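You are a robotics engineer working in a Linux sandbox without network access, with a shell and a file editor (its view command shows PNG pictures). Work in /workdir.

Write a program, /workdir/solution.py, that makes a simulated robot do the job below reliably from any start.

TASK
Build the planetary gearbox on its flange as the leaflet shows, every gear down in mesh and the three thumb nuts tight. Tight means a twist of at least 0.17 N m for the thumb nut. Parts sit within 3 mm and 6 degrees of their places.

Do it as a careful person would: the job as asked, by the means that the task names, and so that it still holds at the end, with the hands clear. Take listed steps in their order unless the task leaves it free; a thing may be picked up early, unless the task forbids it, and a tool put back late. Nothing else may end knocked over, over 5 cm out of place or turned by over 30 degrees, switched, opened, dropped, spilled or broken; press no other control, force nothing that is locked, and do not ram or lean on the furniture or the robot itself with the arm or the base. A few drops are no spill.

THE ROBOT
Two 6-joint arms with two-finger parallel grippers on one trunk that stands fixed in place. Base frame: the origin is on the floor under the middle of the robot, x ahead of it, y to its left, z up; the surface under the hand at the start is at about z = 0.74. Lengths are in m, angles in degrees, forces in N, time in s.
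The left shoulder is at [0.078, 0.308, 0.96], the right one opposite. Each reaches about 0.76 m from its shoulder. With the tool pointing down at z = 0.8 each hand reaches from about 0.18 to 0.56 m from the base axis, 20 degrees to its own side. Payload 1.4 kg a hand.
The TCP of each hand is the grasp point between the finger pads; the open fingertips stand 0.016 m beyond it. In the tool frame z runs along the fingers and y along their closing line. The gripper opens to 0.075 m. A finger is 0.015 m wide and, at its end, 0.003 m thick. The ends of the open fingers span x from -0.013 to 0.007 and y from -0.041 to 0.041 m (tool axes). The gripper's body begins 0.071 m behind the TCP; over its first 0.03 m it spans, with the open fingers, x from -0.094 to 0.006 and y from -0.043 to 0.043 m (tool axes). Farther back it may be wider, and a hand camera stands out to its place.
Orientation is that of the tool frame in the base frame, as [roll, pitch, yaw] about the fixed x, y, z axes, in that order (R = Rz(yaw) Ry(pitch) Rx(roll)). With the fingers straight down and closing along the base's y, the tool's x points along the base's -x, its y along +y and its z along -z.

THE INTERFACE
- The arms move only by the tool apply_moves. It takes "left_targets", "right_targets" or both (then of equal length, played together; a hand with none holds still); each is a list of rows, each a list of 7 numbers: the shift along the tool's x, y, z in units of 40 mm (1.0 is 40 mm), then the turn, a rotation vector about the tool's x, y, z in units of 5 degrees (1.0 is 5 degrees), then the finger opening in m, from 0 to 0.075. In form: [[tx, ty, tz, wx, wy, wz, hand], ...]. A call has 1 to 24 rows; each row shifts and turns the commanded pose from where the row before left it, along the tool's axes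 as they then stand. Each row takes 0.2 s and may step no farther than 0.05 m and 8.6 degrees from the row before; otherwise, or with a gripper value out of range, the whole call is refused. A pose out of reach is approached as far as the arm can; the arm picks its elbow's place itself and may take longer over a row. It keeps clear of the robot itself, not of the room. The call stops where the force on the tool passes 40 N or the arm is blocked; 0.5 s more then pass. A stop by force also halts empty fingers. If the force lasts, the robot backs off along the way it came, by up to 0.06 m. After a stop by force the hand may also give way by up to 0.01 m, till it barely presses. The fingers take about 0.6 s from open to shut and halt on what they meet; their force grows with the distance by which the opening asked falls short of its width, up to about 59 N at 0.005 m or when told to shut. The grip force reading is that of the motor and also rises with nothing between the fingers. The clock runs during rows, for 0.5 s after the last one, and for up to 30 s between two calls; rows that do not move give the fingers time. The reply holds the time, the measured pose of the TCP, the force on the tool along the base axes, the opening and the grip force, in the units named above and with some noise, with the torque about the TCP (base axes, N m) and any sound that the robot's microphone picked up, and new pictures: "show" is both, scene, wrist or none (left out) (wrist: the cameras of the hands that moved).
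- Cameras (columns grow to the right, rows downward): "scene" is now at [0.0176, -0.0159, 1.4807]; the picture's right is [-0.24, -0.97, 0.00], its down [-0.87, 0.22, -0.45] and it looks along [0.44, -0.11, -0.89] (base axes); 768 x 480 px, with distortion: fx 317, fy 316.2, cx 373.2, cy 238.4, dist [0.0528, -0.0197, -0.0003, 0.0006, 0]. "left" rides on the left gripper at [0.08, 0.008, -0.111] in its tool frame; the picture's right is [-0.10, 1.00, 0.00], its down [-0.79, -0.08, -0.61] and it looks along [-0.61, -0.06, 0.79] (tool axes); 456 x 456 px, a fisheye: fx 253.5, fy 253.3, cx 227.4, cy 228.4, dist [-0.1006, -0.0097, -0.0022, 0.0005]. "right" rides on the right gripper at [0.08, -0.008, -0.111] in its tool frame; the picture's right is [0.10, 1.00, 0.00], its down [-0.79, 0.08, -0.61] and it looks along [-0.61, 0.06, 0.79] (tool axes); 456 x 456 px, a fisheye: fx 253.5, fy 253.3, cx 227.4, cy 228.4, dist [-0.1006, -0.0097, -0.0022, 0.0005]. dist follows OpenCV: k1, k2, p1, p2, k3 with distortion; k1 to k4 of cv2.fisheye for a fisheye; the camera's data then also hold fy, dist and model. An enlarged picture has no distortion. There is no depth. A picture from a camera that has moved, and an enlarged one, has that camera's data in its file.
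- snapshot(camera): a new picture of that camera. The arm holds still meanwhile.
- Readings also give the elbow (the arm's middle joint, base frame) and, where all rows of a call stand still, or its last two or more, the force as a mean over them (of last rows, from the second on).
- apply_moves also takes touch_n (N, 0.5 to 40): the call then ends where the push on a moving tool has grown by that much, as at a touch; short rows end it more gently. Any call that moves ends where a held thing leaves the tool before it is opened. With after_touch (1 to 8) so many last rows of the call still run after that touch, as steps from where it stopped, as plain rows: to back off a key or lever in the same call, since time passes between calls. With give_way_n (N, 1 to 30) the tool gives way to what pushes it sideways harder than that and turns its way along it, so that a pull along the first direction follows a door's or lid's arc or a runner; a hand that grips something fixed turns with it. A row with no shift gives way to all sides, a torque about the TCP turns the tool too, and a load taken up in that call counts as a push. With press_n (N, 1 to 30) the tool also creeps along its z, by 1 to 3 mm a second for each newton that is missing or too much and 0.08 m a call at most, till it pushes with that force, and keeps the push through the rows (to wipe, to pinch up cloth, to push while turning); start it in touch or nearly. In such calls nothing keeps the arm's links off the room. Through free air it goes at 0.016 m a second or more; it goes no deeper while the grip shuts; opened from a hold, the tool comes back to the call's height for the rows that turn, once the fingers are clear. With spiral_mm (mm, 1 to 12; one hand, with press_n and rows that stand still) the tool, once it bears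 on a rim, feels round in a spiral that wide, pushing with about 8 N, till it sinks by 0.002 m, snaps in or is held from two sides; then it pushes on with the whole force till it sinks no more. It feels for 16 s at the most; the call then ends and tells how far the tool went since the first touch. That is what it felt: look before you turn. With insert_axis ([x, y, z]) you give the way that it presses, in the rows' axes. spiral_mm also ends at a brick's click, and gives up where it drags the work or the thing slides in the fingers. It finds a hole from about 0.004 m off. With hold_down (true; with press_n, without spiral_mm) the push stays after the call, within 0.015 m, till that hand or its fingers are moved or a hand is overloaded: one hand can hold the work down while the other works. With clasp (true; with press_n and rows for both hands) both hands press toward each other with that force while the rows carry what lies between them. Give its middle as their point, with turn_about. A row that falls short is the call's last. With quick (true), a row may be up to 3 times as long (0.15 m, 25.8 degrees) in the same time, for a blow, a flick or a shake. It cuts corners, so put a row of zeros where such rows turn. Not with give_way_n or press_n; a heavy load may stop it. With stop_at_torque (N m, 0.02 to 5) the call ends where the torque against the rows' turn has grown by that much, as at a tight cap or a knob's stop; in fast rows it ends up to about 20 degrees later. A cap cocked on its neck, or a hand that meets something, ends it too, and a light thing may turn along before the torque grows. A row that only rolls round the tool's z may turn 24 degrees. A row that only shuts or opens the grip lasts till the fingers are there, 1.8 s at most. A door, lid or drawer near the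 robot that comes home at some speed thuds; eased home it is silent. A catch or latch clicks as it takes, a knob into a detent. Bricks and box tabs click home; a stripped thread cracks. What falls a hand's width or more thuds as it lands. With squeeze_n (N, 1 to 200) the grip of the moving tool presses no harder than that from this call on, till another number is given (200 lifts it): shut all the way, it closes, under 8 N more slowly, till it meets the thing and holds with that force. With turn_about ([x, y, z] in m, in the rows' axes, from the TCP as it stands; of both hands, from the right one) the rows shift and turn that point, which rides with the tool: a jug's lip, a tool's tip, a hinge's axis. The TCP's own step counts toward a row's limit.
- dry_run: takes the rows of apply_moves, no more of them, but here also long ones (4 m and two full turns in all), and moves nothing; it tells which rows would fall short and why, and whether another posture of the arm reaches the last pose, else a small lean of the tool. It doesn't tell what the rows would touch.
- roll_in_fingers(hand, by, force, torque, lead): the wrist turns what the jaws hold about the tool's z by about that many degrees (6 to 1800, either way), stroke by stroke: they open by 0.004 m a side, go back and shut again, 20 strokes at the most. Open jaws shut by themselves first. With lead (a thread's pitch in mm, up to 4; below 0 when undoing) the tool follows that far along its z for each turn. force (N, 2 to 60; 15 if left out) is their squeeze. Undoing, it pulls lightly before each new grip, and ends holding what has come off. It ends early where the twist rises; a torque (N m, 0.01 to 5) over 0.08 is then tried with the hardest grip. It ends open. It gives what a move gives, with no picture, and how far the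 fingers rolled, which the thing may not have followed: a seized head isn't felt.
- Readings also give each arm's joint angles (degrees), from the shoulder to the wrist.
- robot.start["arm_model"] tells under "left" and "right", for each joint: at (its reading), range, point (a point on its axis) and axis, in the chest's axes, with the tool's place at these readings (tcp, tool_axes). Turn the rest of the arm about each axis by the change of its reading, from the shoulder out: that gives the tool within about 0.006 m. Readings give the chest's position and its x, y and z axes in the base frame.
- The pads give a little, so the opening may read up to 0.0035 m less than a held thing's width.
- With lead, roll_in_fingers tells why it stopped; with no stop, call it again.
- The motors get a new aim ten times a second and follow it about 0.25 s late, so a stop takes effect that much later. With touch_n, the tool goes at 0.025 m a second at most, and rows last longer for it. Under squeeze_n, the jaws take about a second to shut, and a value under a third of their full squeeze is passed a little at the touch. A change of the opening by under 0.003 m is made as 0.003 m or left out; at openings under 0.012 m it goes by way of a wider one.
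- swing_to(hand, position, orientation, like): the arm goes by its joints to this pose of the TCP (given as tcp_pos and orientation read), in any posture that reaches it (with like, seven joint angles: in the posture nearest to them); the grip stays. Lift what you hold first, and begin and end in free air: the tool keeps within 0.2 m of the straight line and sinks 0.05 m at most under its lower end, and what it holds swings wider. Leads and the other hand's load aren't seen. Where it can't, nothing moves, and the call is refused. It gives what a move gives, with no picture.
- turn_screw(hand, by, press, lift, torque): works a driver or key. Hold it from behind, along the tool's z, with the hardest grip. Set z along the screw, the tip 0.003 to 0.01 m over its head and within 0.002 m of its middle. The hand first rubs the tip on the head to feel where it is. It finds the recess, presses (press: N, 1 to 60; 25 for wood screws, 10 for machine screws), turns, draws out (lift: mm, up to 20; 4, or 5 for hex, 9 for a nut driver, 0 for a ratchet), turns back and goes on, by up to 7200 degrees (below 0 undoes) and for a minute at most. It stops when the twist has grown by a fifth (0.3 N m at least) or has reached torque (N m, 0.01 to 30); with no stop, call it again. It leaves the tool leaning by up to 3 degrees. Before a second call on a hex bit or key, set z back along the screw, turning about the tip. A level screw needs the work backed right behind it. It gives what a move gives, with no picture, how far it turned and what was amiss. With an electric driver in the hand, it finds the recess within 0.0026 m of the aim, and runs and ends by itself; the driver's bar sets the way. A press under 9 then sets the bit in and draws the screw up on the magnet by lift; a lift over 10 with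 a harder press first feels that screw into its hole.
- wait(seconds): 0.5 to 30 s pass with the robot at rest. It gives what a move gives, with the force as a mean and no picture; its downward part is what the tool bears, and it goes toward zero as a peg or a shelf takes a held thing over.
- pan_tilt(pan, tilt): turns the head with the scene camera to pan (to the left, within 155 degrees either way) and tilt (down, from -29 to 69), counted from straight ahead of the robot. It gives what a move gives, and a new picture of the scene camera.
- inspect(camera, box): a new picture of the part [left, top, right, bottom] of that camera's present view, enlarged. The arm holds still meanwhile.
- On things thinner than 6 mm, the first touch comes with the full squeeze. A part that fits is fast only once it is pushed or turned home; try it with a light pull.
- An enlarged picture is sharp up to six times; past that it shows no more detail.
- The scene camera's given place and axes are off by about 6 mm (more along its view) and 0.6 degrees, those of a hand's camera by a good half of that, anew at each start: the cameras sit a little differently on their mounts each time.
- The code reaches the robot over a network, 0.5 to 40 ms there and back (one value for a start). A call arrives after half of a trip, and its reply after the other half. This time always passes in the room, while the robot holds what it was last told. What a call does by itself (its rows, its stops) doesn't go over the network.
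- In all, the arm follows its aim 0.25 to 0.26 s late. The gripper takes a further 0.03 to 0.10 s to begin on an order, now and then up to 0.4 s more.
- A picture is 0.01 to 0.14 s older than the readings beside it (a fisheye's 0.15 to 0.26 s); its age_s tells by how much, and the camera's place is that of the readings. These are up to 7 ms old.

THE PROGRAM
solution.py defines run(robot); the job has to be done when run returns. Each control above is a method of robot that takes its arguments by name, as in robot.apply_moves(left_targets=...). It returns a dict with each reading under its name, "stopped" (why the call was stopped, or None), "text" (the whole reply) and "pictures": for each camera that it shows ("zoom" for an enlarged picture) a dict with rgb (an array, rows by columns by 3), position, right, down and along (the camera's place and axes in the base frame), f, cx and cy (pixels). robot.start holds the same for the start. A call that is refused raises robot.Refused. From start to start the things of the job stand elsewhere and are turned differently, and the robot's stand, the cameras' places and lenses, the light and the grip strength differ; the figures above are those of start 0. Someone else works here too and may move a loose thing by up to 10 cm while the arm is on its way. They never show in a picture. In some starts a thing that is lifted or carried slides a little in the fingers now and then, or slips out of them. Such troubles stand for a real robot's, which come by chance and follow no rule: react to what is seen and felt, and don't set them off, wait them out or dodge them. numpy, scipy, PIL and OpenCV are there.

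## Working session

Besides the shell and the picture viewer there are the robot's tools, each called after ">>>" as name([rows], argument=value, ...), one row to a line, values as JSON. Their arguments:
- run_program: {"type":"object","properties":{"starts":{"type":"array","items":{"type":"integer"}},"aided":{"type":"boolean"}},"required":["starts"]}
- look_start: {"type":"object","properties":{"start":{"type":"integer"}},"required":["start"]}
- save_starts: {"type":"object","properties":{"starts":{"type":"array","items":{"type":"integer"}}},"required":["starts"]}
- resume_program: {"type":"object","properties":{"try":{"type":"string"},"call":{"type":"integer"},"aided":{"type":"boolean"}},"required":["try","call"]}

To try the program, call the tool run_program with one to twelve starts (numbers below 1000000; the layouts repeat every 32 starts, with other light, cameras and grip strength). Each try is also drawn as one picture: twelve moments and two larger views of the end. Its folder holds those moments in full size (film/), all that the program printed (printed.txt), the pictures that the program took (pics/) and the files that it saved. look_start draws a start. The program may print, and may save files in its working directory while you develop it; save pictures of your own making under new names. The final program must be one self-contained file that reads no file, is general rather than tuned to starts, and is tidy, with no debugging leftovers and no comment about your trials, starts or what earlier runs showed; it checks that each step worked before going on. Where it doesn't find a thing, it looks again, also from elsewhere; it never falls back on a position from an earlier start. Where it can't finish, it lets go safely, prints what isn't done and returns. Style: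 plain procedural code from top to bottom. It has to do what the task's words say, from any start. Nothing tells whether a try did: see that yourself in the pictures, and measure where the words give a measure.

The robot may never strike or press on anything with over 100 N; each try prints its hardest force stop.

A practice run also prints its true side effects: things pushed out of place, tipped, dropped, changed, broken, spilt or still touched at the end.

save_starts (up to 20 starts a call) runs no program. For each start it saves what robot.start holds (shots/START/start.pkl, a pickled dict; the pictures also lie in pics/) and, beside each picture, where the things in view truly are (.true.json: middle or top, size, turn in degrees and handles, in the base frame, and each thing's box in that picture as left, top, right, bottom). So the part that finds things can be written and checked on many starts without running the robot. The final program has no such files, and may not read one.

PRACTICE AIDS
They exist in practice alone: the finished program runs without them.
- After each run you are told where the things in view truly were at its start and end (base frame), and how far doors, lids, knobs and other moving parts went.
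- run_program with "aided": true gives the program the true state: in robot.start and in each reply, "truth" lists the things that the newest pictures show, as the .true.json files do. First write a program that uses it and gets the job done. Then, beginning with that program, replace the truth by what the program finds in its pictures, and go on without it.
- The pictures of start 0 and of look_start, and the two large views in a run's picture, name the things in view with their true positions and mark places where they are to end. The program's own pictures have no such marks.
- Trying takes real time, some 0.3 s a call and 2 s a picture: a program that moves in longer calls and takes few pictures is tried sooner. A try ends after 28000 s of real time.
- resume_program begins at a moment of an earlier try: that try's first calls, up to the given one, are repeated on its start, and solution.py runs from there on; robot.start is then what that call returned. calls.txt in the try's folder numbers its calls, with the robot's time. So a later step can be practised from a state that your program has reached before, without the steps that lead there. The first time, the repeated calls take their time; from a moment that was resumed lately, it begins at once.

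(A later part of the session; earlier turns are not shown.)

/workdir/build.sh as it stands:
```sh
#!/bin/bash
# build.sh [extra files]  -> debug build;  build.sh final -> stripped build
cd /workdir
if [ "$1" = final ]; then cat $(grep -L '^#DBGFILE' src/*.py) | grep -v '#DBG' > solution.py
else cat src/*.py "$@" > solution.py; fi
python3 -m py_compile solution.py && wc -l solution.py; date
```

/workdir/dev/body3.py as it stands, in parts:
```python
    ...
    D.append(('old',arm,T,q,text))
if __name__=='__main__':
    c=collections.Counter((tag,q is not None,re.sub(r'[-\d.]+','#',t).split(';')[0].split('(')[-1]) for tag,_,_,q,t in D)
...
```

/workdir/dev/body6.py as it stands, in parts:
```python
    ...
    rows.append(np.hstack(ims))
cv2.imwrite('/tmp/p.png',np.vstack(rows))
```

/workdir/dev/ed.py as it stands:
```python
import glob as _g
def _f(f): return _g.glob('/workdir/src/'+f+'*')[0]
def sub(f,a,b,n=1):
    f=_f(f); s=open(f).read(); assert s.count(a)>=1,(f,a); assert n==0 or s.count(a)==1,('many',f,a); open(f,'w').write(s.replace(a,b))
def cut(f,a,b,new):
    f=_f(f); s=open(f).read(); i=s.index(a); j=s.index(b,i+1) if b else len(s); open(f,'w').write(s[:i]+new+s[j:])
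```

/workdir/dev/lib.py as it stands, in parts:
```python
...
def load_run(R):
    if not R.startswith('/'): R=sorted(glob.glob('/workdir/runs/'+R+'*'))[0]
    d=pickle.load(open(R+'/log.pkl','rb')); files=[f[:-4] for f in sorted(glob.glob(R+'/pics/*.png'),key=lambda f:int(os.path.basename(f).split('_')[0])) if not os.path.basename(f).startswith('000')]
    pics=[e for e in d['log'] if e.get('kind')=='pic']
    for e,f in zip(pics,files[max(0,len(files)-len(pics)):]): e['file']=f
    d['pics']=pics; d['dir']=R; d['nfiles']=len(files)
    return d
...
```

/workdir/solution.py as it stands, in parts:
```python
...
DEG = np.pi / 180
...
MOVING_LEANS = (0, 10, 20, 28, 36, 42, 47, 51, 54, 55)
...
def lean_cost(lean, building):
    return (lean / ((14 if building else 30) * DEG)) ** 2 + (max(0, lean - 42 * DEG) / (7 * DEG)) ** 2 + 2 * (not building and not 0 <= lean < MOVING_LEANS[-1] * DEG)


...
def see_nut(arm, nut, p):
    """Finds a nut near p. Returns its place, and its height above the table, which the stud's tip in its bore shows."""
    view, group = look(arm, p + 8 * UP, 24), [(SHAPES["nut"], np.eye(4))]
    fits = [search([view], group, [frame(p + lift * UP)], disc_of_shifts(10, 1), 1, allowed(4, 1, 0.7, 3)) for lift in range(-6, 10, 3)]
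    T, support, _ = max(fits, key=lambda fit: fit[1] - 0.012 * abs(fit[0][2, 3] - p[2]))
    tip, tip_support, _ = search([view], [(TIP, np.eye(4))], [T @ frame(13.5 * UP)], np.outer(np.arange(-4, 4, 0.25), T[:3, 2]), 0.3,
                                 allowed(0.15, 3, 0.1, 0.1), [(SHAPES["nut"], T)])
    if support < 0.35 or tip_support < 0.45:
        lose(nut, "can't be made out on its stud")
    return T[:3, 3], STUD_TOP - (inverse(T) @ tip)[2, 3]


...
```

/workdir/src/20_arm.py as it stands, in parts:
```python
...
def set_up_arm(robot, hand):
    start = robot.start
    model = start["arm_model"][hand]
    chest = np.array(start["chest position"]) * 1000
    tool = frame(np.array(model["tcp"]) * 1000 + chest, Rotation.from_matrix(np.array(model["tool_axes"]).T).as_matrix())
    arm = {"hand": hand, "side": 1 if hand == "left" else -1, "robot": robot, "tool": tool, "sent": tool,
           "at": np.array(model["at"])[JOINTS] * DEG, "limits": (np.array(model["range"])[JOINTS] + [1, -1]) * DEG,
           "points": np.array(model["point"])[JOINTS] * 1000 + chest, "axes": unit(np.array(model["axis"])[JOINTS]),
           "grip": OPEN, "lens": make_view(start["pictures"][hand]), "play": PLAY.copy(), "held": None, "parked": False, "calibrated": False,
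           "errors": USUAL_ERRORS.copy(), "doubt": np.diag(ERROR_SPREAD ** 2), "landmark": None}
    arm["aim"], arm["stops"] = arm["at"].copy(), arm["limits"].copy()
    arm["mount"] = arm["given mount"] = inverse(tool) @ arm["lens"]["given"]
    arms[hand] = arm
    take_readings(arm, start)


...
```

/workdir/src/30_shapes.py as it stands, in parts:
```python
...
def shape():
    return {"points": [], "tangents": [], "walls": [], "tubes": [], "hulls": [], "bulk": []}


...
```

```bash
cd /workdir && awk 'length>150 {print FILENAME": "FNR": "$0}' solution.py; python3 - <<'E'
exec(open('/workdir/dev/ed.py').read())
sub('60','''    return (lean / ((14 if building else 30) * DEG)) ** 2 + (max(0, lean - 42 * DEG) / (7 * DEG)) ** 2 + 2 * (not building and not 0 <= lean < MOVING_LEANS[-1] * DEG)
''','''    last_resort = not building and not 0 <= lean < MOVING_LEANS[-1] * DEG
    return (lean / ((14 if building else 30) * DEG)) ** 2 + (max(0, lean - 42 * DEG) / (7 * DEG)) ** 2 + 2 * last_resort
''')
sub('85','''    """Finds a nut near p. Returns its place, and its height above the table, which the stud's tip in its bore shows."""''',
'''    """Finds a nut near p, its distance by its size. Returns its place, and its height above the table by the stud's tip in its bore."""''')
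E
./build.sh final && python3 dev/unused.py | head -3; awk 'length>150' solution.py | wc -l; sed -n 2132,2204p solution.py; cp solution.py old/final_038.py; cp -r src old/src_run038
```

```text
solution.py: 1425:     return (lean / ((14 if building else 30) * DEG)) ** 2 + (max(0, lean - 42 * DEG) / (7 * DEG)) ** 2 + 2 * (not building and not 0 <= lean < MOVING_LEANS[-1] * DEG)
2497 solution.py
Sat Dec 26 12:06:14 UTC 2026
unused top ['run']
UNDEFINED top j
UNDEFINED top kind
0
        raise RuntimeError("the hand was stopped at a nut")
    return arm["moment"][2]


def see_nut(arm, nut, p):
    """Finds a nut near p, its distance by its size. Returns its place, and its height above the table by the stud's tip in its bore."""
    view, group = look(arm, p + 8 * UP, 24), [(SHAPES["nut"], np.eye(4))]
    fits = [search([view], group, [frame(p + lift * UP)], disc_of_shifts(10, 1), 1, allowed(4, 1, 0.7, 3)) for lift in range(-6, 10, 3)]
    T, support, _ = max(fits, key=lambda fit: fit[1] - 0.012 * abs(fit[0][2, 3] - p[2]))
    tip, tip_support, _ = search([view], [(TIP, np.eye(4))], [T @ frame(13.5 * UP)], np.outer(np.arange(-4, 4, 0.25), T[:3, 2]), 0.3,
                                 allowed(0.15, 3, 0.1, 0.1), [(SHAPES["nut"], T)])
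    if support < 0.35 or tip_support < 0.45:
        lose(nut, "can't be made out on its stud")
    return T[:3, 3], STUD_TOP - (inverse(T) @ tip)[2, 3]


def tighten(arm, p, friction):
    """Turns the gripped nut in small steps, bearing down so that the gearbox stays put. Returns the last twist, and whether it got tight."""
    twist, torques = FULL_TWIST, [0.0]
    while twist > -FULL_TWIST + 12 * DEG and np.mean(torques[-2:]) < TIGHT:
        step = (12 if max(torques[-2:]) < 0.09 else 4) * DEG
        torques.append(stroke(arm, p, twist, twist - step, np.clip(10 + 35 * max(torques), 10, 19)) - friction)
        twist -= step
    return twist, np.mean(torques[-2:]) >= TIGHT


def screw_down(nut):
    """Runs a nut down its thread stroke by stroke, and tightens it."""
    p = nut["T"][:3, 3]
    able = [arm for arm in arms.values() if all(can_work_at(arm, at_nut(arm, p, twist), 8, 0) for twist in (-FULL_TWIST, 0, FULL_TWIST))]
    if not able:
        raise RuntimeError("a nut is out of reach")
    arm = min(able, key=lambda arm: abs(distance_from(arm, p) - 350))
    travel(arm, over_work(arm, at_nut(arm, p, FULL_TWIST)), opening_for("nut", 10))
    p = apply(see_work(arm)[1], nut["T"][:3, 3])
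    floor = p[2] - (nut["T"][2, 3] - TABLE)
    if not go_straight(arm, at_nut(arm, p, FULL_TWIST), 6):
        raise RuntimeError("the hand could not get down to a nut")
    readings, highest = nut.setdefault("readings", []), np.inf
    for _ in range(20):
        relax(arm)
        p, height = see_nut(arm, nut, p)
        # A glint on the stud can pass for its tip, so the nut is never taken to be much higher than its turns have left it.
        height = min(height, highest)
        if abs(p[2] - height - floor) > 2:
            floor = p[2] - height
        p[2], nut["T"][2, 3] = floor + height, TABLE + height
        if nut.get("tight"):
            break
        settle(arm, at_nut(arm, p, FULL_TWIST), PAD, allowed(1.2, 1.6, 0.9, 4))
        set_grip(arm, 0)
        if abs(arm["width"] - GRIP["nut"][3]) > 4:
            raise RuntimeError("the fingers did not close on a nut")
        friction = np.median(readings) if len(readings) > 2 else 0.1
        if height < NUT_DOWN + 0.45 or (readings and readings[-1] > friction + 0.14):
            twist, nut["tight"] = tighten(arm, p, friction)
        else:
            twist = max(-FULL_TWIST, FULL_TWIST - (height - NUT_DOWN - 0.2) / PITCH * 2 * np.pi)
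            readings.append(stroke(arm, p, FULL_TWIST, twist, 8))
        highest = height - PITCH * (FULL_TWIST - twist) / (2 * np.pi) + 0.2
        relax(arm)
        regain_aim(arm)
        set_grip(arm, opening_for("nut", 10))
        p = np.r_[apply(tool_now(arm), PAD)[:2], p[2]]
        if not nut.get("tight"):
            stroke(arm, p, twist, FULL_TWIST)
    rise(arm, 35)
    set_landmark(arm, the("flange")[0], 6, 8 * DEG)
    if not nut.get("tight"):
        raise RuntimeError("a nut would not get tight")
    if height > NUT_DOWN + 1.5:
        nut["tight"] = False
        raise RuntimeError("a nut jams before it is down")
```

>>> run_program(starts=[1000,1001,1002,1003,1004,1005,1006,1007,1008,1009,1010,1011])

```text
start 1000: the program ran to its end; ended at 2154 s after 1403 calls; force stops 0; side effects: none; picture: runs/038_start1000/film.png
truly, at the start (base frame, m): gearbox flange middle [0.526, 0.085, 0.791], turned 112.0 degrees; bronze bush middle [0.426, 0.455, 0.749], turned 78.0 degrees; blue output carrier middle [0.5, 0.38, 0.763], turned -7.0 degrees; orange sun carrier middle [0.303, -0.078, 0.76], turned -93.0 degrees; ring gear middle [0.551, 0.241, 0.753], turned -105.0 degrees; planet gear middle [0.442, 0.296, 0.749], turned -151.0 degrees; planet gear middle [0.403, 0.165, 0.749], turned 6.0 degrees; planet gear middle [0.623, 0.406, 0.749], turned 87.0 degrees; ring gear middle [0.516, -0.068, 0.753], turned 102.0 degrees; planet gear middle [0.312, -0.002, 0.749], turned 26.0 degrees; planet gear middle [0.404, -0.005, 0.749], turned -149.0 degrees; planet gear middle [0.463, -0.247, 0.749], turned -57.0 degrees; red sun gear middle [0.465, -0.186, 0.764], turned 171.0 degrees; gearbox cover middle [0.3, 0.131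, 0.753], turned -34.0 degrees; thumb nut middle [0.574, -0.318, 0.746], turned 115.0 degrees; thumb nut middle [0.355, -0.153, 0.746], turned 161.0 degrees
truly, at the end (base frame, m): gearbox flange middle [0.356, 0.081, 0.791], turned 87.0 degrees; bronze bush middle [0.357, 0.08, 0.759], turned 4.0 degrees; blue output carrier middle [0.357, 0.08, 0.769], turned -48.0 degrees; orange sun carrier middle [0.357, 0.08, 0.798], turned -94.0 degrees; ring gear middle [0.359, 0.075, 0.773], turned -153.0 degrees; planet gear middle [0.362, 0.057, 0.785], turned 149.0 degrees; planet gear middle [0.334, 0.087, 0.785], turned -3.0 degrees; planet gear middle [0.346, 0.101, 0.811], turned 30.0 degrees; ring gear middle [0.35, 0.08, 0.799], turned 87.0 degrees; planet gear middle [0.374, 0.096, 0.785], turned 1.0 degrees; planet gear middle [0.381, 0.078, 0.811], turned -118.0 degrees; planet gear middle [0.343, 0.06, 0.811], turned 0.0 degrees; red sun gear middle [0.356, 0.081, 0.826], turned -159.0 degrees; gearbox cover middle [0.36, 0.086, 0.825], turned -33.0 degrees; thumb nut middle [0.383, 0.122, 0.833], turned 140.0 degrees; thumb nut middle [0.308, 0.083, 0.833], turned 161.0 degrees
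Setback: the cover is not where it was
Setback: the fingers landed on something by the nut
The gearbox is built and its nuts are tight.

start 1001: the program ran to its end; ended at 2487 s after 1596 calls; force stops 0; side effects: none; picture: runs/038_start1001/film.png
truly, at the start (base frame, m): gearbox flange middle [0.612, -0.006, 0.791], turned -74.0 degrees; bronze bush middle [0.4, 0.27, 0.749], turned -41.0 degrees; blue output carrier middle [0.448, 0.197, 0.761], turned 100.0 degrees; orange sun carrier middle [0.523, -0.475, 0.76], turned 174.0 degrees; ring gear middle [0.653, 0.153, 0.753], turned -62.0 degrees; planet gear middle [0.418, 0.11, 0.749], turned -171.0 degrees; planet gear middle [0.715, 0.327, 0.749], turned -125.0 degrees; planet gear middle [0.5, 0.229, 0.749], turned 46.0 degrees; ring gear middle [0.591, -0.168, 0.753], turned -179.0 degrees; planet gear middle [0.655, -0.297, 0.749], turned -46.0 degrees; planet gear middle [0.432, -0.249, 0.749], turned 90.0 degrees; planet gear middle [0.502, -0.089, 0.749], turned -4.0 degrees; red sun gear middle [0.55, -0.349, 0.764], turned 26.0 degrees; gearbox cover middle [0.393, -0.066, 0.753], turned -35.0 degrees; thumb nut middle [0.538, -0.399, 0.746], turned 179.0 degrees; thumb nut middle [0.473, -0.183, 0.746], turned -71.0 degrees
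truly, at the end (base frame, m): gearbox flange middle [0.423, -0.189, 0.791], turned -74.0 degrees; bronze bush middle [0.423, -0.189, 0.759], turned -116.0 degrees; blue output carrier middle [0.423, -0.189, 0.769], turned 71.0 degrees; orange sun carrier middle [0.422, -0.19, 0.798], turned -156.0 degrees; ring gear middle [0.429, -0.188, 0.799], turned -74.0 degrees; planet gear middle [0.428, -0.213, 0.785], turned 178.0 degrees; planet gear middle [0.432, -0.212, 0.811], turned 121.0 degrees; planet gear middle [0.398, -0.188, 0.811], turned -1.0 degrees; ring gear middle [0.421, -0.195, 0.773], turned 166.0 degrees; planet gear middle [0.436, -0.17, 0.811], turned -55.0 degrees; planet gear middle [0.442, -0.174, 0.785], turned 88.0 degrees; planet gear middle [0.4, -0.181, 0.785], turned 56.0 degrees; red sun gear middle [0.423, -0.19, 0.826], turned 47.0 degrees; gearbox cover middle [0.43, -0.188, 0.825], turned -74.0 degrees; thumb nut middle [0.388, -0.155, 0.833], turned -177.0 degrees; thumb nut middle [0.411, -0.237, 0.833], turned -97.0 degrees
Setback: the planet is not where it was
The gearbox is built and its nuts are tight.

start 1002: the program ran to its end; ended at 2440 s after 1586 calls; force stops 0; side effects: none; picture: runs/038_start1002/film.png
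truly, at the start (base frame, m): gearbox flange middle [0.589, -0.034, 0.791], turned 34.0 degrees; bronze bush middle [0.415, 0.042, 0.749], turned 178.0 degrees; blue output carrier middle [0.374, 0.205, 0.763], turned 136.0 degrees; orange sun carrier middle [0.485, -0.216, 0.76], turned -102.0 degrees; ring gear middle [0.548, 0.133, 0.753], turned -102.0 degrees; planet gear middle [0.556, 0.261, 0.749], turned -66.0 degrees; planet gear middle [0.534, 0.355, 0.749], turned -128.0 degrees; planet gear middle [0.679, 0.243, 0.749], turned 2.0 degrees; ring gear middle [0.592, -0.271, 0.753], turned -180.0 degrees; planet gear middle [0.609, -0.553, 0.749], turned 24.0 degrees; planet gear middle [0.511, -0.503, 0.749], turned -56.0 degrees; planet gear middle [0.412, -0.22, 0.749], turned 99.0 degrees; red sun gear middle [0.448, -0.295, 0.764], turned -81.0 degrees; gearbox cover middle [0.434, -0.068, 0.753], turned -91.0 degrees; thumb nut middle [0.46, -0.342, 0.746], turned 127.0 degrees; thumb nut middle [0.686, -0.339, 0.746], turned 177.0 degrees
truly, at the end (base frame, m): gearbox flange middle [0.431, -0.173, 0.791], turned -42.0 degrees; bronze bush middle [0.431, -0.173, 0.759], turned -114.0 degrees; blue output carrier middle [0.431, -0.173, 0.769], turned 111.0 degrees; orange sun carrier middle [0.43, -0.173, 0.798], turned -60.0 degrees; ring gear middle [0.433, -0.178, 0.799], turned -162.0 degrees; planet gear middle [0.451, -0.161, 0.811], turned -122.0 degrees; planet gear middle [0.409, -0.16, 0.811], turned 174.0 degrees; planet gear middle [0.43, -0.197, 0.811], turned 26.0 degrees; ring gear middle [0.433, -0.179, 0.773], turned -162.0 degrees; planet gear middle [0.449, -0.188, 0.785], turned 102.0 degrees; planet gear middle [0.434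, -0.149, 0.785], turned 12.0 degrees; planet gear middle [0.408, -0.181, 0.785], turned 74.0 degrees; red sun gear middle [0.431, -0.173, 0.826], turned -57.0 degrees; gearbox cover middle [0.433, -0.179, 0.825], turned -161.0 degrees; thumb nut middle [0.383, -0.163, 0.833], turned 121.0 degrees; thumb nut middle [0.447, -0.219, 0.833], turned 162.0 degrees
Setback: the cover is not where it was
The gearbox is built and its nuts are tight.

start 1003: the program ran to its end; ended at 2031 s after 1317 calls; force stops 0; side effects: none; picture: runs/038_start1003/film.png
truly, at the start (base frame, m): gearbox flange middle [0.472, -0.075, 0.791], turned -95.0 degrees; bronze bush middle [0.453, 0.196, 0.749], turned 123.0 degrees; blue output carrier middle [0.548, 0.187, 0.763], turned 110.0 degrees; orange sun carrier middle [0.452, -0.539, 0.76], turned -59.0 degrees; ring gear middle [0.513, 0.077, 0.753], turned -7.0 degrees; planet gear middle [0.285, 0.158, 0.749], turned -50.0 degrees; planet gear middle [0.576, -0.035, 0.749], turned 55.0 degrees; planet gear middle [0.42, 0.113, 0.749], turned 103.0 degrees; ring gear middle [0.452, -0.266, 0.753], turned 6.0 degrees; planet gear middle [0.578, -0.496, 0.749], turned 22.0 degrees; planet gear middle [0.356, -0.185, 0.749], turned 149.0 degrees; planet gear middle [0.359, -0.255, 0.749], turned -53.0 degrees; red sun gear middle [0.542, -0.415, 0.764], turned 127.0 degrees; gearbox cover middle [0.318, -0.039, 0.753], turned -116.0 degrees; thumb nut middle [0.308, -0.346, 0.746], turned 15.0 degrees; thumb nut middle [0.392, -0.375, 0.746], turned -126.0 degrees
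truly, at the end (base frame, m): gearbox flange middle [0.32, -0.096, 0.791], turned 167.0 degrees; bronze bush middle [0.32, -0.096, 0.759], turned 138.0 degrees; blue output carrier middle [0.319, -0.097, 0.769], turned -132.0 degrees; orange sun carrier middle [0.319, -0.098, 0.798], turned -9.0 degrees; ring gear middle [0.325, -0.095, 0.799], turned -73.0 degrees; planet gear middle [0.296, -0.104, 0.785], turned -106.0 degrees; planet gear middle [0.297, -0.106, 0.811], turned 66.0 degrees; planet gear middle [0.338, -0.112, 0.811], turned 97.0 degrees; ring gear middle [0.315, -0.092, 0.773], turned 47.0 degrees; planet gear middle [0.323, -0.073, 0.811], turned 69.0 degrees; planet gear middle [0.337, -0.113, 0.785], turned 166.0 degrees; planet gear middle [0.324, -0.073, 0.785], turned -15.0 degrees; red sun gear middle [0.32, -0.096, 0.826], turned -175.0 degrees; gearbox cover middle [0.318, -0.103, 0.825], turned 167.0 degrees; thumb nut middle [0.308, -0.144, 0.833], turned 33.0 degrees; thumb nut middle [0.366, -0.082, 0.833], turned -108.0 degrees
The gearbox is built and its nuts are tight.

start 1004: the program ran to its end; ended at 2126 s after 1338 calls; force stops 0; side effects: none; picture: runs/038_start1004/film.png
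truly, at the start (base frame, m): gearbox flange middle [0.472, -0.008, 0.791], turned -92.0 degrees; bronze bush middle [0.557, 0.278, 0.749], turned 166.0 degrees; blue output carrier middle [0.342, 0.149, 0.763], turned 113.0 degrees; orange sun carrier middle [0.403, -0.198, 0.76], turned 41.0 degrees; ring gear middle [0.526, 0.163, 0.753], turned 18.0 degrees; planet gear middle [0.595, 0.066, 0.749], turned -19.0 degrees; planet gear middle [0.302, 0.294, 0.749], turned 78.0 degrees; planet gear middle [0.287, 0.222, 0.749], turned -180.0 degrees; ring gear middle [0.558, -0.161, 0.753], turned 81.0 degrees; planet gear middle [0.319, -0.29, 0.749], turned -6.0 degrees; planet gear middle [0.445, -0.465, 0.749], turned -107.0 degrees; planet gear middle [0.357, -0.068, 0.749], turned 106.0 degrees; red sun gear middle [0.408, 0.225, 0.764], turned -133.0 degrees; gearbox cover middle [0.329, 0.034, 0.753], turned 71.0 degrees; thumb nut middle [0.268, -0.12, 0.746], turned -71.0 degrees; thumb nut middle [0.513, -0.297, 0.746], turned -83.0 degrees
truly, at the end (base frame, m): gearbox flange middle [0.353, -0.082, 0.791], turned -166.0 degrees; blue output carrier middle [0.353, -0.082, 0.769], turned -151.0 degrees; orange sun carrier middle [0.353, -0.082, 0.798], turned 74.0 degrees; ring gear middle [0.358, -0.077, 0.799], turned -46.0 degrees; planet gear middle [0.37, -0.066, 0.811], turned -45.0 degrees; planet gear middle [0.358, -0.106, 0.811], turned 46.0 degrees; planet gear middle [0.33, -0.075, 0.811], turned 135.0 degrees; ring gear middle [0.347, -0.08, 0.773], turned 74.0 degrees; planet gear middle [0.365, -0.103, 0.785], turned 73.0 degrees; planet gear middle [0.329, -0.082, 0.785], turned -106.0 degrees; planet gear middle [0.365, -0.062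, 0.785], turned 77.0 degrees; red sun gear middle [0.353, -0.082, 0.826], turned -170.0 degrees; gearbox cover middle [0.347, -0.08, 0.825], turned 74.0 degrees; thumb nut middle [0.306, -0.068, 0.833], turned -50.0 degrees; thumb nut middle [0.365, -0.129, 0.833], turned -90.0 degrees; thumb nut middle [0.388, -0.048, 0.833], turned 61.0 degrees
Setback: the planet is not where it was
The gearbox is built and its nuts are tight.

start 1005: the program ran to its end; ended at 2336 s after 1500 calls; force stops 0; side effects: none; picture: runs/038_start1005/film.png
truly, at the start (base frame, m): gearbox flange middle [0.6, -0.058, 0.791], turned -85.0 degrees; bronze bush middle [0.575, 0.271, 0.749], turned 60.0 degrees; blue output carrier middle [0.67, 0.244, 0.763], turned -144.0 degrees; orange sun carrier middle [0.417, -0.267, 0.76], turned 77.0 degrees; ring gear middle [0.551, 0.171, 0.753], turned -82.0 degrees; planet gear middle [0.649, 0.039, 0.749], turned 17.0 degrees; planet gear middle [0.431, 0.256, 0.749], turned 60.0 degrees; planet gear middle [0.693, 0.091, 0.749], turned -71.0 degrees; ring gear middle [0.59, -0.246, 0.753], turned -99.0 degrees; planet gear middle [0.391, -0.341, 0.749], turned 92.0 degrees; planet gear middle [0.732, -0.424, 0.749], turned -148.0 degrees; planet gear middle [0.491, -0.213, 0.749], turned -115.0 degrees; red sun gear middle [0.388, 0.107, 0.764], turned 50.0 degrees; gearbox cover middle [0.452, -0.022, 0.753], turned 177.0 degrees; thumb nut middle [0.624, -0.518, 0.746], turned -163.0 degrees; thumb nut middle [0.464, -0.337, 0.746], turned 129.0 degrees
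truly, at the end (base frame, m): gearbox flange middle [0.43, -0.131, 0.791], turned 179.0 degrees; blue output carrier middle [0.43, -0.132, 0.769], turned 169.0 degrees; orange sun carrier middle [0.429, -0.132, 0.798], turned 111.0 degrees; ring gear middle [0.436, -0.128, 0.799], turned -61.0 degrees; planet gear middle [0.448, -0.147, 0.811], turned -15.0 degrees; planet gear middle [0.425, -0.155, 0.785], turned 48.0 degrees; planet gear middle [0.433, -0.108, 0.811], turned -104.0 degrees; ring gear middle [0.436, -0.128, 0.773], turned -61.0 degrees; planet gear middle [0.453, -0.124, 0.785], turned 139.0 degrees; planet gear middle [0.407, -0.14, 0.811], turned -137.0 degrees; planet gear middle [0.411, -0.116, 0.785], turned -103.0 degrees; red sun gear middle [0.43, -0.132, 0.826], turned 28.0 degrees; gearbox cover middle [0.43, -0.138, 0.825], turned 179.0 degrees; thumb nut middle [0.473, -0.107, 0.833], turned -148.0 degrees; thumb nut middle [0.388, -0.106, 0.833], turned 133.0 degrees; thumb nut middle [0.43, -0.18, 0.833], turned 84.0 degrees
The gearbox is built and its nuts are tight.

start 1006: the program ran to its end; ended at 2035 s after 1303 calls; force stops 0; side effects: none; picture: runs/038_start1006/film.png
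truly, at the start (base frame, m): gearbox flange middle [0.494, -0.011, 0.791], turned -35.0 degrees; bronze bush middle [0.383, 0.295, 0.749], turned -17.0 degrees; blue output carrier middle [0.301, 0.385, 0.763], turned 177.0 degrees; orange sun carrier middle [0.31, -0.31, 0.76], turned -164.0 degrees; ring gear middle [0.443, 0.19, 0.753], turned -92.0 degrees; planet gear middle [0.531, 0.358, 0.749], turned -178.0 degrees; planet gear middle [0.368, 0.376, 0.749], turned 83.0 degrees; planet gear middle [0.271, 0.257, 0.749], turned 74.0 degrees; ring gear middle [0.488, -0.197, 0.753], turned -69.0 degrees; planet gear middle [0.486, -0.437, 0.749], turned 174.0 degrees; planet gear middle [0.262, -0.177, 0.749], turned 34.0 degrees; planet gear middle [0.344, -0.132, 0.749], turned -93.0 degrees; red sun gear middle [0.295, 0.085, 0.764], turned 70.0 degrees; gearbox cover middle [0.323, -0.025, 0.753], turned 13.0 degrees; thumb nut middle [0.384, -0.299, 0.746], turned 96.0 degrees; thumb nut middle [0.33, -0.209, 0.746], turned -25.0 degrees
truly, at the end (base frame, m): gearbox flange middle [0.343, -0.074, 0.791], turned -46.0 degrees; bronze bush middle [0.343, -0.074, 0.759], turned -94.0 degrees; blue output carrier middle [0.343, -0.075, 0.769], turned 80.0 degrees; orange sun carrier middle [0.343, -0.075, 0.798], turned -143.0 degrees; ring gear middle [0.344, -0.081, 0.799], turned -166.0 degrees; planet gear middle [0.352, -0.052, 0.811], turned 61.0 degrees; planet gear middle [0.358, -0.094, 0.811], turned -3.0 degrees; planet gear middle [0.319, -0.078, 0.811], turned 89.0 degrees; ring gear middle [0.348, -0.07, 0.773], turned -46.0 degrees; planet gear middle [0.319, -0.07, 0.785], turned -121.0 degrees; planet gear middle [0.359, -0.057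, 0.785], turned 35.0 degrees; planet gear middle [0.351, -0.097, 0.785], turned -54.0 degrees; red sun gear middle [0.344, -0.074, 0.826], turned 46.0 degrees; gearbox cover middle [0.348, -0.069, 0.825], turned -46.0 degrees; thumb nut middle [0.296, -0.06, 0.833], turned 98.0 degrees; thumb nut middle [0.355, -0.122, 0.833], turned -48.0 degrees
The gearbox is built and its nuts are tight.

start 1007: the program ran to its end; ended at 2698 s after 1700 calls; force stops 0; side effects: none; picture: runs/038_start1007/film.png
truly, at the start (base frame, m): gearbox flange middle [0.496, 0.0, 0.791], turned -79.0 degrees; bronze bush middle [0.413, -0.162, 0.749], turned 116.0 degrees; blue output carrier middle [0.413, 0.168, 0.763], turned 55.0 degrees; orange sun carrier middle [0.363, -0.348, 0.76], turned -140.0 degrees; ring gear middle [0.553, 0.218, 0.753], turned 69.0 degrees; planet gear middle [0.367, 0.354, 0.749], turned -127.0 degrees; planet gear middle [0.513, 0.104, 0.749], turned -164.0 degrees; planet gear middle [0.502, 0.422, 0.749], turned -56.0 degrees; ring gear middle [0.695, -0.31, 0.753], turned -90.0 degrees; planet gear middle [0.368, -0.048, 0.749], turned -97.0 degrees; planet gear middle [0.447, -0.104, 0.749], turned 167.0 degrees; planet gear middle [0.279, -0.226, 0.749], turned -169.0 degrees; red sun gear middle [0.345, -0.216, 0.764], turned -154.0 degrees; gearbox cover middle [0.355, 0.04, 0.753], turned -86.0 degrees; thumb nut middle [0.476, -0.178, 0.746], turned 78.0 degrees; thumb nut middle [0.517, -0.302, 0.746], turned 30.0 degrees
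truly, at the end (base frame, m): gearbox flange middle [0.348, 0.072, 0.791], turned 8.0 degrees; bronze bush middle [0.349, 0.072, 0.759], turned -157.0 degrees; blue output carrier middle [0.349, 0.072, 0.769], turned 62.0 degrees; orange sun carrier middle [0.35, 0.071, 0.798], turned 14.0 degrees; ring gear middle [0.348, 0.079, 0.773], turned 8.0 degrees; planet gear middle [0.37, 0.085, 0.785], turned 172.0 degrees; planet gear middle [0.332, 0.055, 0.811], turned 175.0 degrees; planet gear middle [0.35, 0.048, 0.785], turned -107.0 degrees; ring gear middle [0.348, 0.078, 0.799], turned 8.0 degrees; planet gear middle [0.328, 0.084, 0.785], turned -66.0 degrees; planet gear middle [0.343, 0.094, 0.811], turned 141.0 degrees; planet gear middle [0.373, 0.065, 0.811], turned 116.0 degrees; red sun gear middle [0.349, 0.072, 0.826], turned -114.0 degrees; gearbox cover middle [0.355, 0.069, 0.825], turned -112.0 degrees; thumb nut middle [0.31, 0.042, 0.833], turned 86.0 degrees; thumb nut middle [0.394, 0.054, 0.833], turned 40.0 degrees
Setback: the cover is not where it was
Setback: the planet would not go in
The gearbox is built and its nuts are tight.

start 1008: the program ran to its end; ended at 2091 s after 1303 calls; force stops 0; side effects: none; picture: runs/038_start1008/film.png
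truly, at the start (base frame, m): gearbox flange middle [0.474, 0.05, 0.791], turned -90.0 degrees; bronze bush middle [0.524, 0.379, 0.749], turned 118.0 degrees; blue output carrier middle [0.366, 0.442, 0.763], turned -115.0 degrees; orange sun carrier middle [0.407, -0.282, 0.76], turned 154.0 degrees; ring gear middle [0.453, 0.203, 0.753], turned -69.0 degrees; planet gear middle [0.264, 0.298, 0.749], turned 165.0 degrees; planet gear middle [0.354, 0.323, 0.749], turned 175.0 degrees; planet gear middle [0.432, 0.34, 0.749], turned -84.0 degrees; ring gear middle [0.521, -0.104, 0.753], turned 43.0 degrees; planet gear middle [0.494, -0.291, 0.749], turned 115.0 degrees; planet gear middle [0.31, -0.17, 0.749], turned -10.0 degrees; planet gear middle [0.324, -0.103, 0.749], turned 34.0 degrees; red sun gear middle [0.592, 0.01, 0.764], turned -144.0 degrees; gearbox cover middle [0.328, 0.049, 0.753], turned 37.0 degrees; thumb nut middle [0.541, -0.447, 0.746], turned -40.0 degrees; thumb nut middle [0.69, -0.174, 0.746], turned -4.0 degrees
truly, at the end (base frame, m): gearbox flange middle [0.36, 0.091, 0.791], turned -34.0 degrees; bronze bush middle [0.36, 0.091, 0.759], turned 14.0 degrees; blue output carrier middle [0.359, 0.091, 0.769], turned 148.0 degrees; orange sun carrier middle [0.359, 0.092, 0.798], turned -142.0 degrees; ring gear middle [0.363, 0.085, 0.773], turned -154.0 degrees; planet gear middle [0.383, 0.09, 0.785], turned -132.0 degrees; planet gear middle [0.346, 0.07, 0.785], turned 53.0 degrees; planet gear middle [0.348, 0.112, 0.785], turned -135.0 degrees; ring gear middle [0.353, 0.092, 0.799], turned 86.0 degrees; planet gear middle [0.335, 0.088, 0.811], turned 92.0 degrees; planet gear middle [0.374, 0.073, 0.811], turned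 30.0 degrees; planet gear middle [0.368, 0.114, 0.811], turned 58.0 degrees; red sun gear middle [0.359, 0.091, 0.826], turned -162.0 degrees; gearbox cover middle [0.364, 0.096, 0.825], turned -34.0 degrees; thumb nut middle [0.381, 0.047, 0.833], turned -11.0 degrees; thumb nut middle [0.388, 0.131, 0.833], turned 17.0 degrees
The gearbox is built and its nuts are tight.

start 1009: the program ran to its end; ended at 1998 s after 1291 calls; force stops 0; side effects: none; picture: runs/038_start1009/film.png
truly, at the start (base frame, m): gearbox flange middle [0.518, 0.044, 0.791], turned -93.0 degrees; bronze bush middle [0.541, 0.242, 0.749], turned 164.0 degrees; blue output carrier middle [0.348, 0.146, 0.763], turned 25.0 degrees; orange sun carrier middle [0.352, -0.336, 0.76], turned -122.0 degrees; ring gear middle [0.46, 0.453, 0.753], turned -10.0 degrees; planet gear middle [0.416, 0.34, 0.749], turned 5.0 degrees; planet gear middle [0.556, 0.166, 0.749], turned 77.0 degrees; planet gear middle [0.427, 0.168, 0.749], turned 104.0 degrees; ring gear middle [0.607, -0.151, 0.753], turned 145.0 degrees; planet gear middle [0.73, -0.247, 0.749], turned 168.0 degrees; planet gear middle [0.398, -0.259, 0.749], turned -60.0 degrees; planet gear middle [0.661, -0.256, 0.749], turned 123.0 degrees; red sun gear middle [0.65, 0.028, 0.764], turned 129.0 degrees; gearbox cover middle [0.378, 0.031, 0.753], turned -103.0 degrees; thumb nut middle [0.649, -0.379, 0.746], turned 157.0 degrees; thumb nut middle [0.356, -0.179, 0.746], turned 104.0 degrees
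truly, at the end (base frame, m): gearbox flange middle [0.379, -0.086, 0.791], turned -126.0 degrees; bronze bush middle [0.379, -0.086, 0.759], turned 99.0 degrees; blue output carrier middle [0.38, -0.086, 0.769], turned -97.0 degrees; orange sun carrier middle [0.38, -0.087, 0.798], turned -41.0 degrees; ring gear middle [0.38, -0.08, 0.799], turned -6.0 degrees; planet gear middle [0.357, -0.081, 0.811], turned -59.0 degrees; planet gear middle [0.365, -0.105, 0.785], turned 86.0 degrees; planet gear middle [0.404, -0.089, 0.785], turned 58.0 degrees; ring gear middle [0.373, -0.088, 0.773], turned 114.0 degrees; planet gear middle [0.396, -0.068, 0.811], turned 155.0 degrees; planet gear middle [0.37, -0.064, 0.785], turned -33.0 degrees; planet gear middle [0.388, -0.11, 0.811], turned 92.0 degrees; red sun gear middle [0.379, -0.086, 0.826], turned 153.0 degrees; gearbox cover middle [0.384, -0.09, 0.825], turned -126.0 degrees; thumb nut middle [0.649, -0.379, 0.746], turned 157.0 degrees; thumb nut middle [0.387, -0.138, 0.772], turned -172.0 degrees
Setback: the blue slipped out of the fingers
Setback: the ring is not where it was
Setback: the arm was stopped on its way
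Setback: the nut lies otherwise than it seemed
Setback: the nut lies otherwise than it seemed
Setback: the nut is out of reach
Setback: the nut is not where it was
Setback: the nut is not where it was
Setback: the nut is out of reach
Setback: the nut is out of reach
Setback: the nut is out of reach
Setback: the nut is out of reach
Setback: the nut is out of reach
Not done: build in the nut, build in the nut, build in the nut, tighten a nut, tighten a nut, tighten a nut.

start 1010: the program ran to its end; ended at 2229 s after 1437 calls; force stops 0; side effects: none; picture: runs/038_start1010/film.png
truly, at the start (base frame, m): gearbox flange middle [0.563, -0.092, 0.791], turned -87.0 degrees; bronze bush middle [0.488, 0.184, 0.749], turned -170.0 degrees; blue output carrier middle [0.57, 0.224, 0.763], turned 2.0 degrees; orange sun carrier middle [0.474, -0.43, 0.76], turned 136.0 degrees; ring gear middle [0.567, 0.065, 0.753], turned -91.0 degrees; planet gear middle [0.41, 0.291, 0.749], turned 115.0 degrees; planet gear middle [0.329, 0.193, 0.749], turned -132.0 degrees; planet gear middle [0.329, 0.058, 0.749], turned -151.0 degrees; ring gear middle [0.592, -0.232, 0.753], turned 94.0 degrees; planet gear middle [0.358, -0.394, 0.749], turned -144.0 degrees; planet gear middle [0.502, -0.249, 0.749], turned 58.0 degrees; planet gear middle [0.427, -0.234, 0.749], turned -148.0 degrees; red sun gear middle [0.496, -0.333, 0.764], turned -111.0 degrees; gearbox cover middle [0.378, -0.074, 0.753], turned -170.0 degrees; thumb nut middle [0.624, -0.531, 0.746], turned -14.0 degrees; thumb nut middle [0.374, -0.513, 0.746], turned 10.0 degrees
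truly, at the end (base frame, m): gearbox flange middle [0.342, -0.094, 0.791], turned 61.0 degrees; blue output carrier middle [0.342, -0.095, 0.769], turned 153.0 degrees; orange sun carrier middle [0.342, -0.095, 0.798], turned -174.0 degrees; ring gear middle [0.347, -0.091, 0.799], turned -59.0 degrees; planet gear middle [0.344, -0.119, 0.811], turned 23.0 degrees; planet gear middle [0.32, -0.085, 0.811], turned -158.0 degrees; planet gear middle [0.361, -0.081, 0.811], turned -156.0 degrees; ring gear middle [0.342, -0.101, 0.773], turned -178.0 degrees; planet gear middle [0.366, -0.094, 0.785], turned -59.0 degrees; planet gear middle [0.328, -0.075, 0.785], turned 28.0 degrees; planet gear middle [0.331, -0.116, 0.785], turned -88.0 degrees; red sun gear middle [0.342, -0.094, 0.826], turned -70.0 degrees; gearbox cover middle [0.342, -0.1, 0.825], turned -179.0 degrees; thumb nut middle [0.343, -0.143, 0.833], turned 9.0 degrees; thumb nut middle [0.384, -0.069, 0.833], turned 48.0 degrees; thumb nut middle [0.299, -0.071, 0.833], turned 0.0 degrees
Setback: the cover is not where it was
Setback: the flange would not come nearer
Setback: the flange would not come nearer
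The gearbox is built and its nuts are tight.

start 1011: the program ran to its end; ended at 2098 s after 1309 calls; force stops 0; side effects: none; picture: runs/038_start1011/film.png
truly, at the start (base frame, m): gearbox flange middle [0.487, 0.06, 0.791], turned -89.0 degrees; bronze bush middle [0.312, 0.148, 0.749], turned -15.0 degrees; blue output carrier middle [0.282, 0.26, 0.763], turned -120.0 degrees; orange sun carrier middle [0.431, -0.277, 0.76], turned 176.0 degrees; ring gear middle [0.479, 0.36, 0.753], turned 75.0 degrees; planet gear middle [0.386, 0.324, 0.749], turned -7.0 degrees; planet gear middle [0.588, 0.234, 0.749], turned -3.0 degrees; planet gear middle [0.407, 0.221, 0.749], turned 97.0 degrees; ring gear middle [0.429, -0.101, 0.753], turned 97.0 degrees; planet gear middle [0.595, -0.273, 0.749], turned 123.0 degrees; planet gear middle [0.348, -0.223, 0.749], turned 114.0 degrees; planet gear middle [0.308, -0.043, 0.749], turned -127.0 degrees; red sun gear middle [0.538, 0.156, 0.764], turned 164.0 degrees; gearbox cover middle [0.354, 0.051, 0.753], turned -93.0 degrees; thumb nut middle [0.312, -0.109, 0.746], turned 67.0 degrees; thumb nut middle [0.385, -0.422, 0.746], turned 168.0 degrees
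truly, at the end (base frame, m): gearbox flange middle [0.354, 0.042, 0.791], turned -136.0 degrees; bronze bush middle [0.355, 0.042, 0.759], turned -61.0 degrees; blue output carrier middle [0.355, 0.042, 0.769], turned -161.0 degrees; orange sun carrier middle [0.356, 0.041, 0.798], turned -114.0 degrees; ring gear middle [0.357, 0.049, 0.799], turned -16.0 degrees; planet gear middle [0.331, 0.047, 0.785], turned 0.0 degrees; planet gear middle [0.336, 0.027, 0.811], turned -1.0 degrees; planet gear middle [0.37, 0.06, 0.785], turned 63.0 degrees; ring gear middle [0.348, 0.041, 0.773], turned 104.0 degrees; planet gear middle [0.353, 0.065, 0.811], turned -154.0 degrees; planet gear middle [0.363, 0.019, 0.785], turned 61.0 degrees; planet gear middle [0.377, 0.032, 0.811], turned -150.0 degrees; red sun gear middle [0.355, 0.042, 0.826], turned 135.0 degrees; gearbox cover middle [0.359, 0.037, 0.825], turned -136.0 degrees; thumb nut middle [0.388, 0.007, 0.833], turned 48.0 degrees; thumb nut middle [0.307, 0.03, 0.833], turned -150.0 degrees
The gearbox is built and its nuts are tight.
```

```bash
cd /workdir && cmp solution.py old/final_038.py && echo same && ls runs/038_start1009 runs/038_start1009/film && ls runs/038_start1009/pics | wc -l && head -5 runs/038_start1000/calls.txt | cut -c1-250 && tail -3 runs/038_start1000/calls.txt | cut -c1-250; ls runs/038_start1000/pics | tail -8
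```

```text
same
runs/038_start1009:
calls.txt
film
film.png
pics
printed.txt
solution.py

runs/038_start1009/film:
00_0s.png
01_68s.png
02_149s.png
03_296s.png
04_527s.png
05_728s.png
06_994s.png
07_1361s.png
08_1614s.png
09_1706s.png
10_1902s.png
11_1998s.png
718
1 0.8 s swing_to
2 2.3 s apply_moves
3 3.2 s apply_moves
4 3.9 s swing_to
5 5.4 s apply_moves
1401 2147.6 s swing_to
1402 2152.8 s apply_moves
1403 2153.7 s apply_moves
980_zoom.json
980_zoom.png
989_zoom.json
989_zoom.png
994_zoom.json
994_zoom.png
998_zoom.json
998_zoom.png
```

View /workdir/runs/038_start1009/film.png

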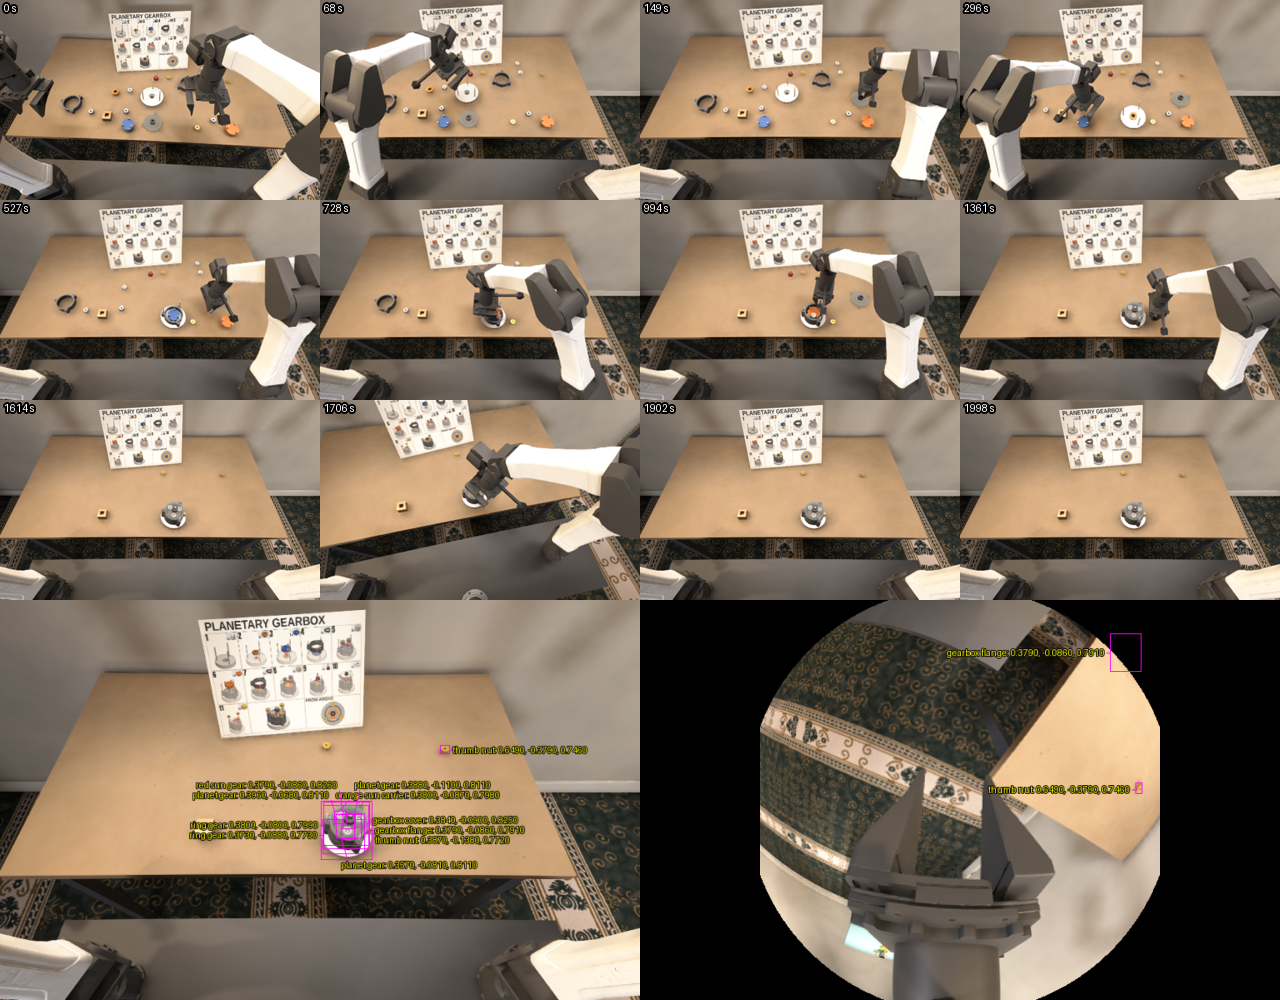

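```bash
cd /workdir && cat > dev/ends.py <<'E'
import cv2,glob,numpy as np,os,sys,json
def tile(im,t,size=300):
    k=size/max(im.shape[:2]); im=cv2.resize(im,None,fx=k,fy=k,interpolation=cv2.INTER_AREA if k<1 else cv2.INTER_CUBIC)
    im=np.pad(im,((0,size-im.shape[0]),(0,size-im.shape[1]),(0,0)))
    cv2.putText(im,t,(4,14),0,.5,(0,0,0),3); cv2.putText(im,t,(4,14),0,.5,(255,255,255),1); return im
def grid(ims,n,f):
    ims=ims+[ims[0]*0]*(-len(ims)%n); cv2.imwrite(f,np.vstack([np.hstack(ims[i:i+n]) for i in range(0,len(ims),n)]))
def pics(R): return sorted(glob.glob(R+'/pics/*.png'),key=lambda f:int(os.path.basename(f).split('_')[0]))
num=lambda f:int(os.path.basename(f).split('_')[0])
if __name__=='__main__':
    R='runs/038_start1009'; calls={int(l.split()[0]):(float(l.split()[1]),l.split()[3]) for l in open(R+'/calls.txt')}
    fs=[f for f in pics(R) if num(f) in calls and 1355<calls[num(f)][0]<1700]
    print([(num(f),calls[num(f)]) for f in fs][:30])
    hand=[f for f in fs if json.load(open(f[:-4]+'.json'))['position'][2]<1.3][:15]
    grid([tile(cv2.imread(f),'%d %.0fs'%(num(f),calls[num(f)][0])) for f in hand],5,'/tmp/p.png')
    print([cv2.imread(f).shape for f in sorted(glob.glob('runs/038_start1000/film/*'))[-1:]])
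E
python3 dev/ends.py | cut -c1-900
```

```text
[(960, (1360.5, 'apply_moves')), (964, (1365.2, 'swing_to')), (965, (1366.0, 'swing_to')), (968, (1370.0, 'apply_moves')), (969, (1370.7, 'swing_to')), (975, (1388.8, 'apply_moves')), (976, (1389.8, 'apply_moves')), (985, (1410.1, 'inspect')), (986, (1410.2, 'inspect')), (993, (1421.2, 'apply_moves')), (994, (1421.3, 'inspect')), (1008, (1442.7, 'inspect')), (1012, (1446.5, 'swing_to')), (1016, (1454.4, 'swing_to')), (1023, (1464.6, 'swing_to')), (1035, (1482.1, 'apply_moves')), (1036, (1482.1, 'inspect')), (1040, (1487.7, 'inspect')), (1041, (1489.2, 'swing_to')), (1042, (1491.9, 'apply_moves')), (1047, (1499.5, 'pan_tilt')), (1048, (1499.6, 'inspect')), (1049, (1499.7, 'inspect')), (1050, (1499.7, 'inspect')), (1051, (1499.8, 'inspect')), (1052, (1499.8, 'inspect')), (1053, (1499.9, 'inspect')), (1057, (1511.1, 'inspect')), (1061, (1516.6, 'swing_to')), (1068, (1535.6, 'apply_moves'))]
[(400, 640, 3)]
```

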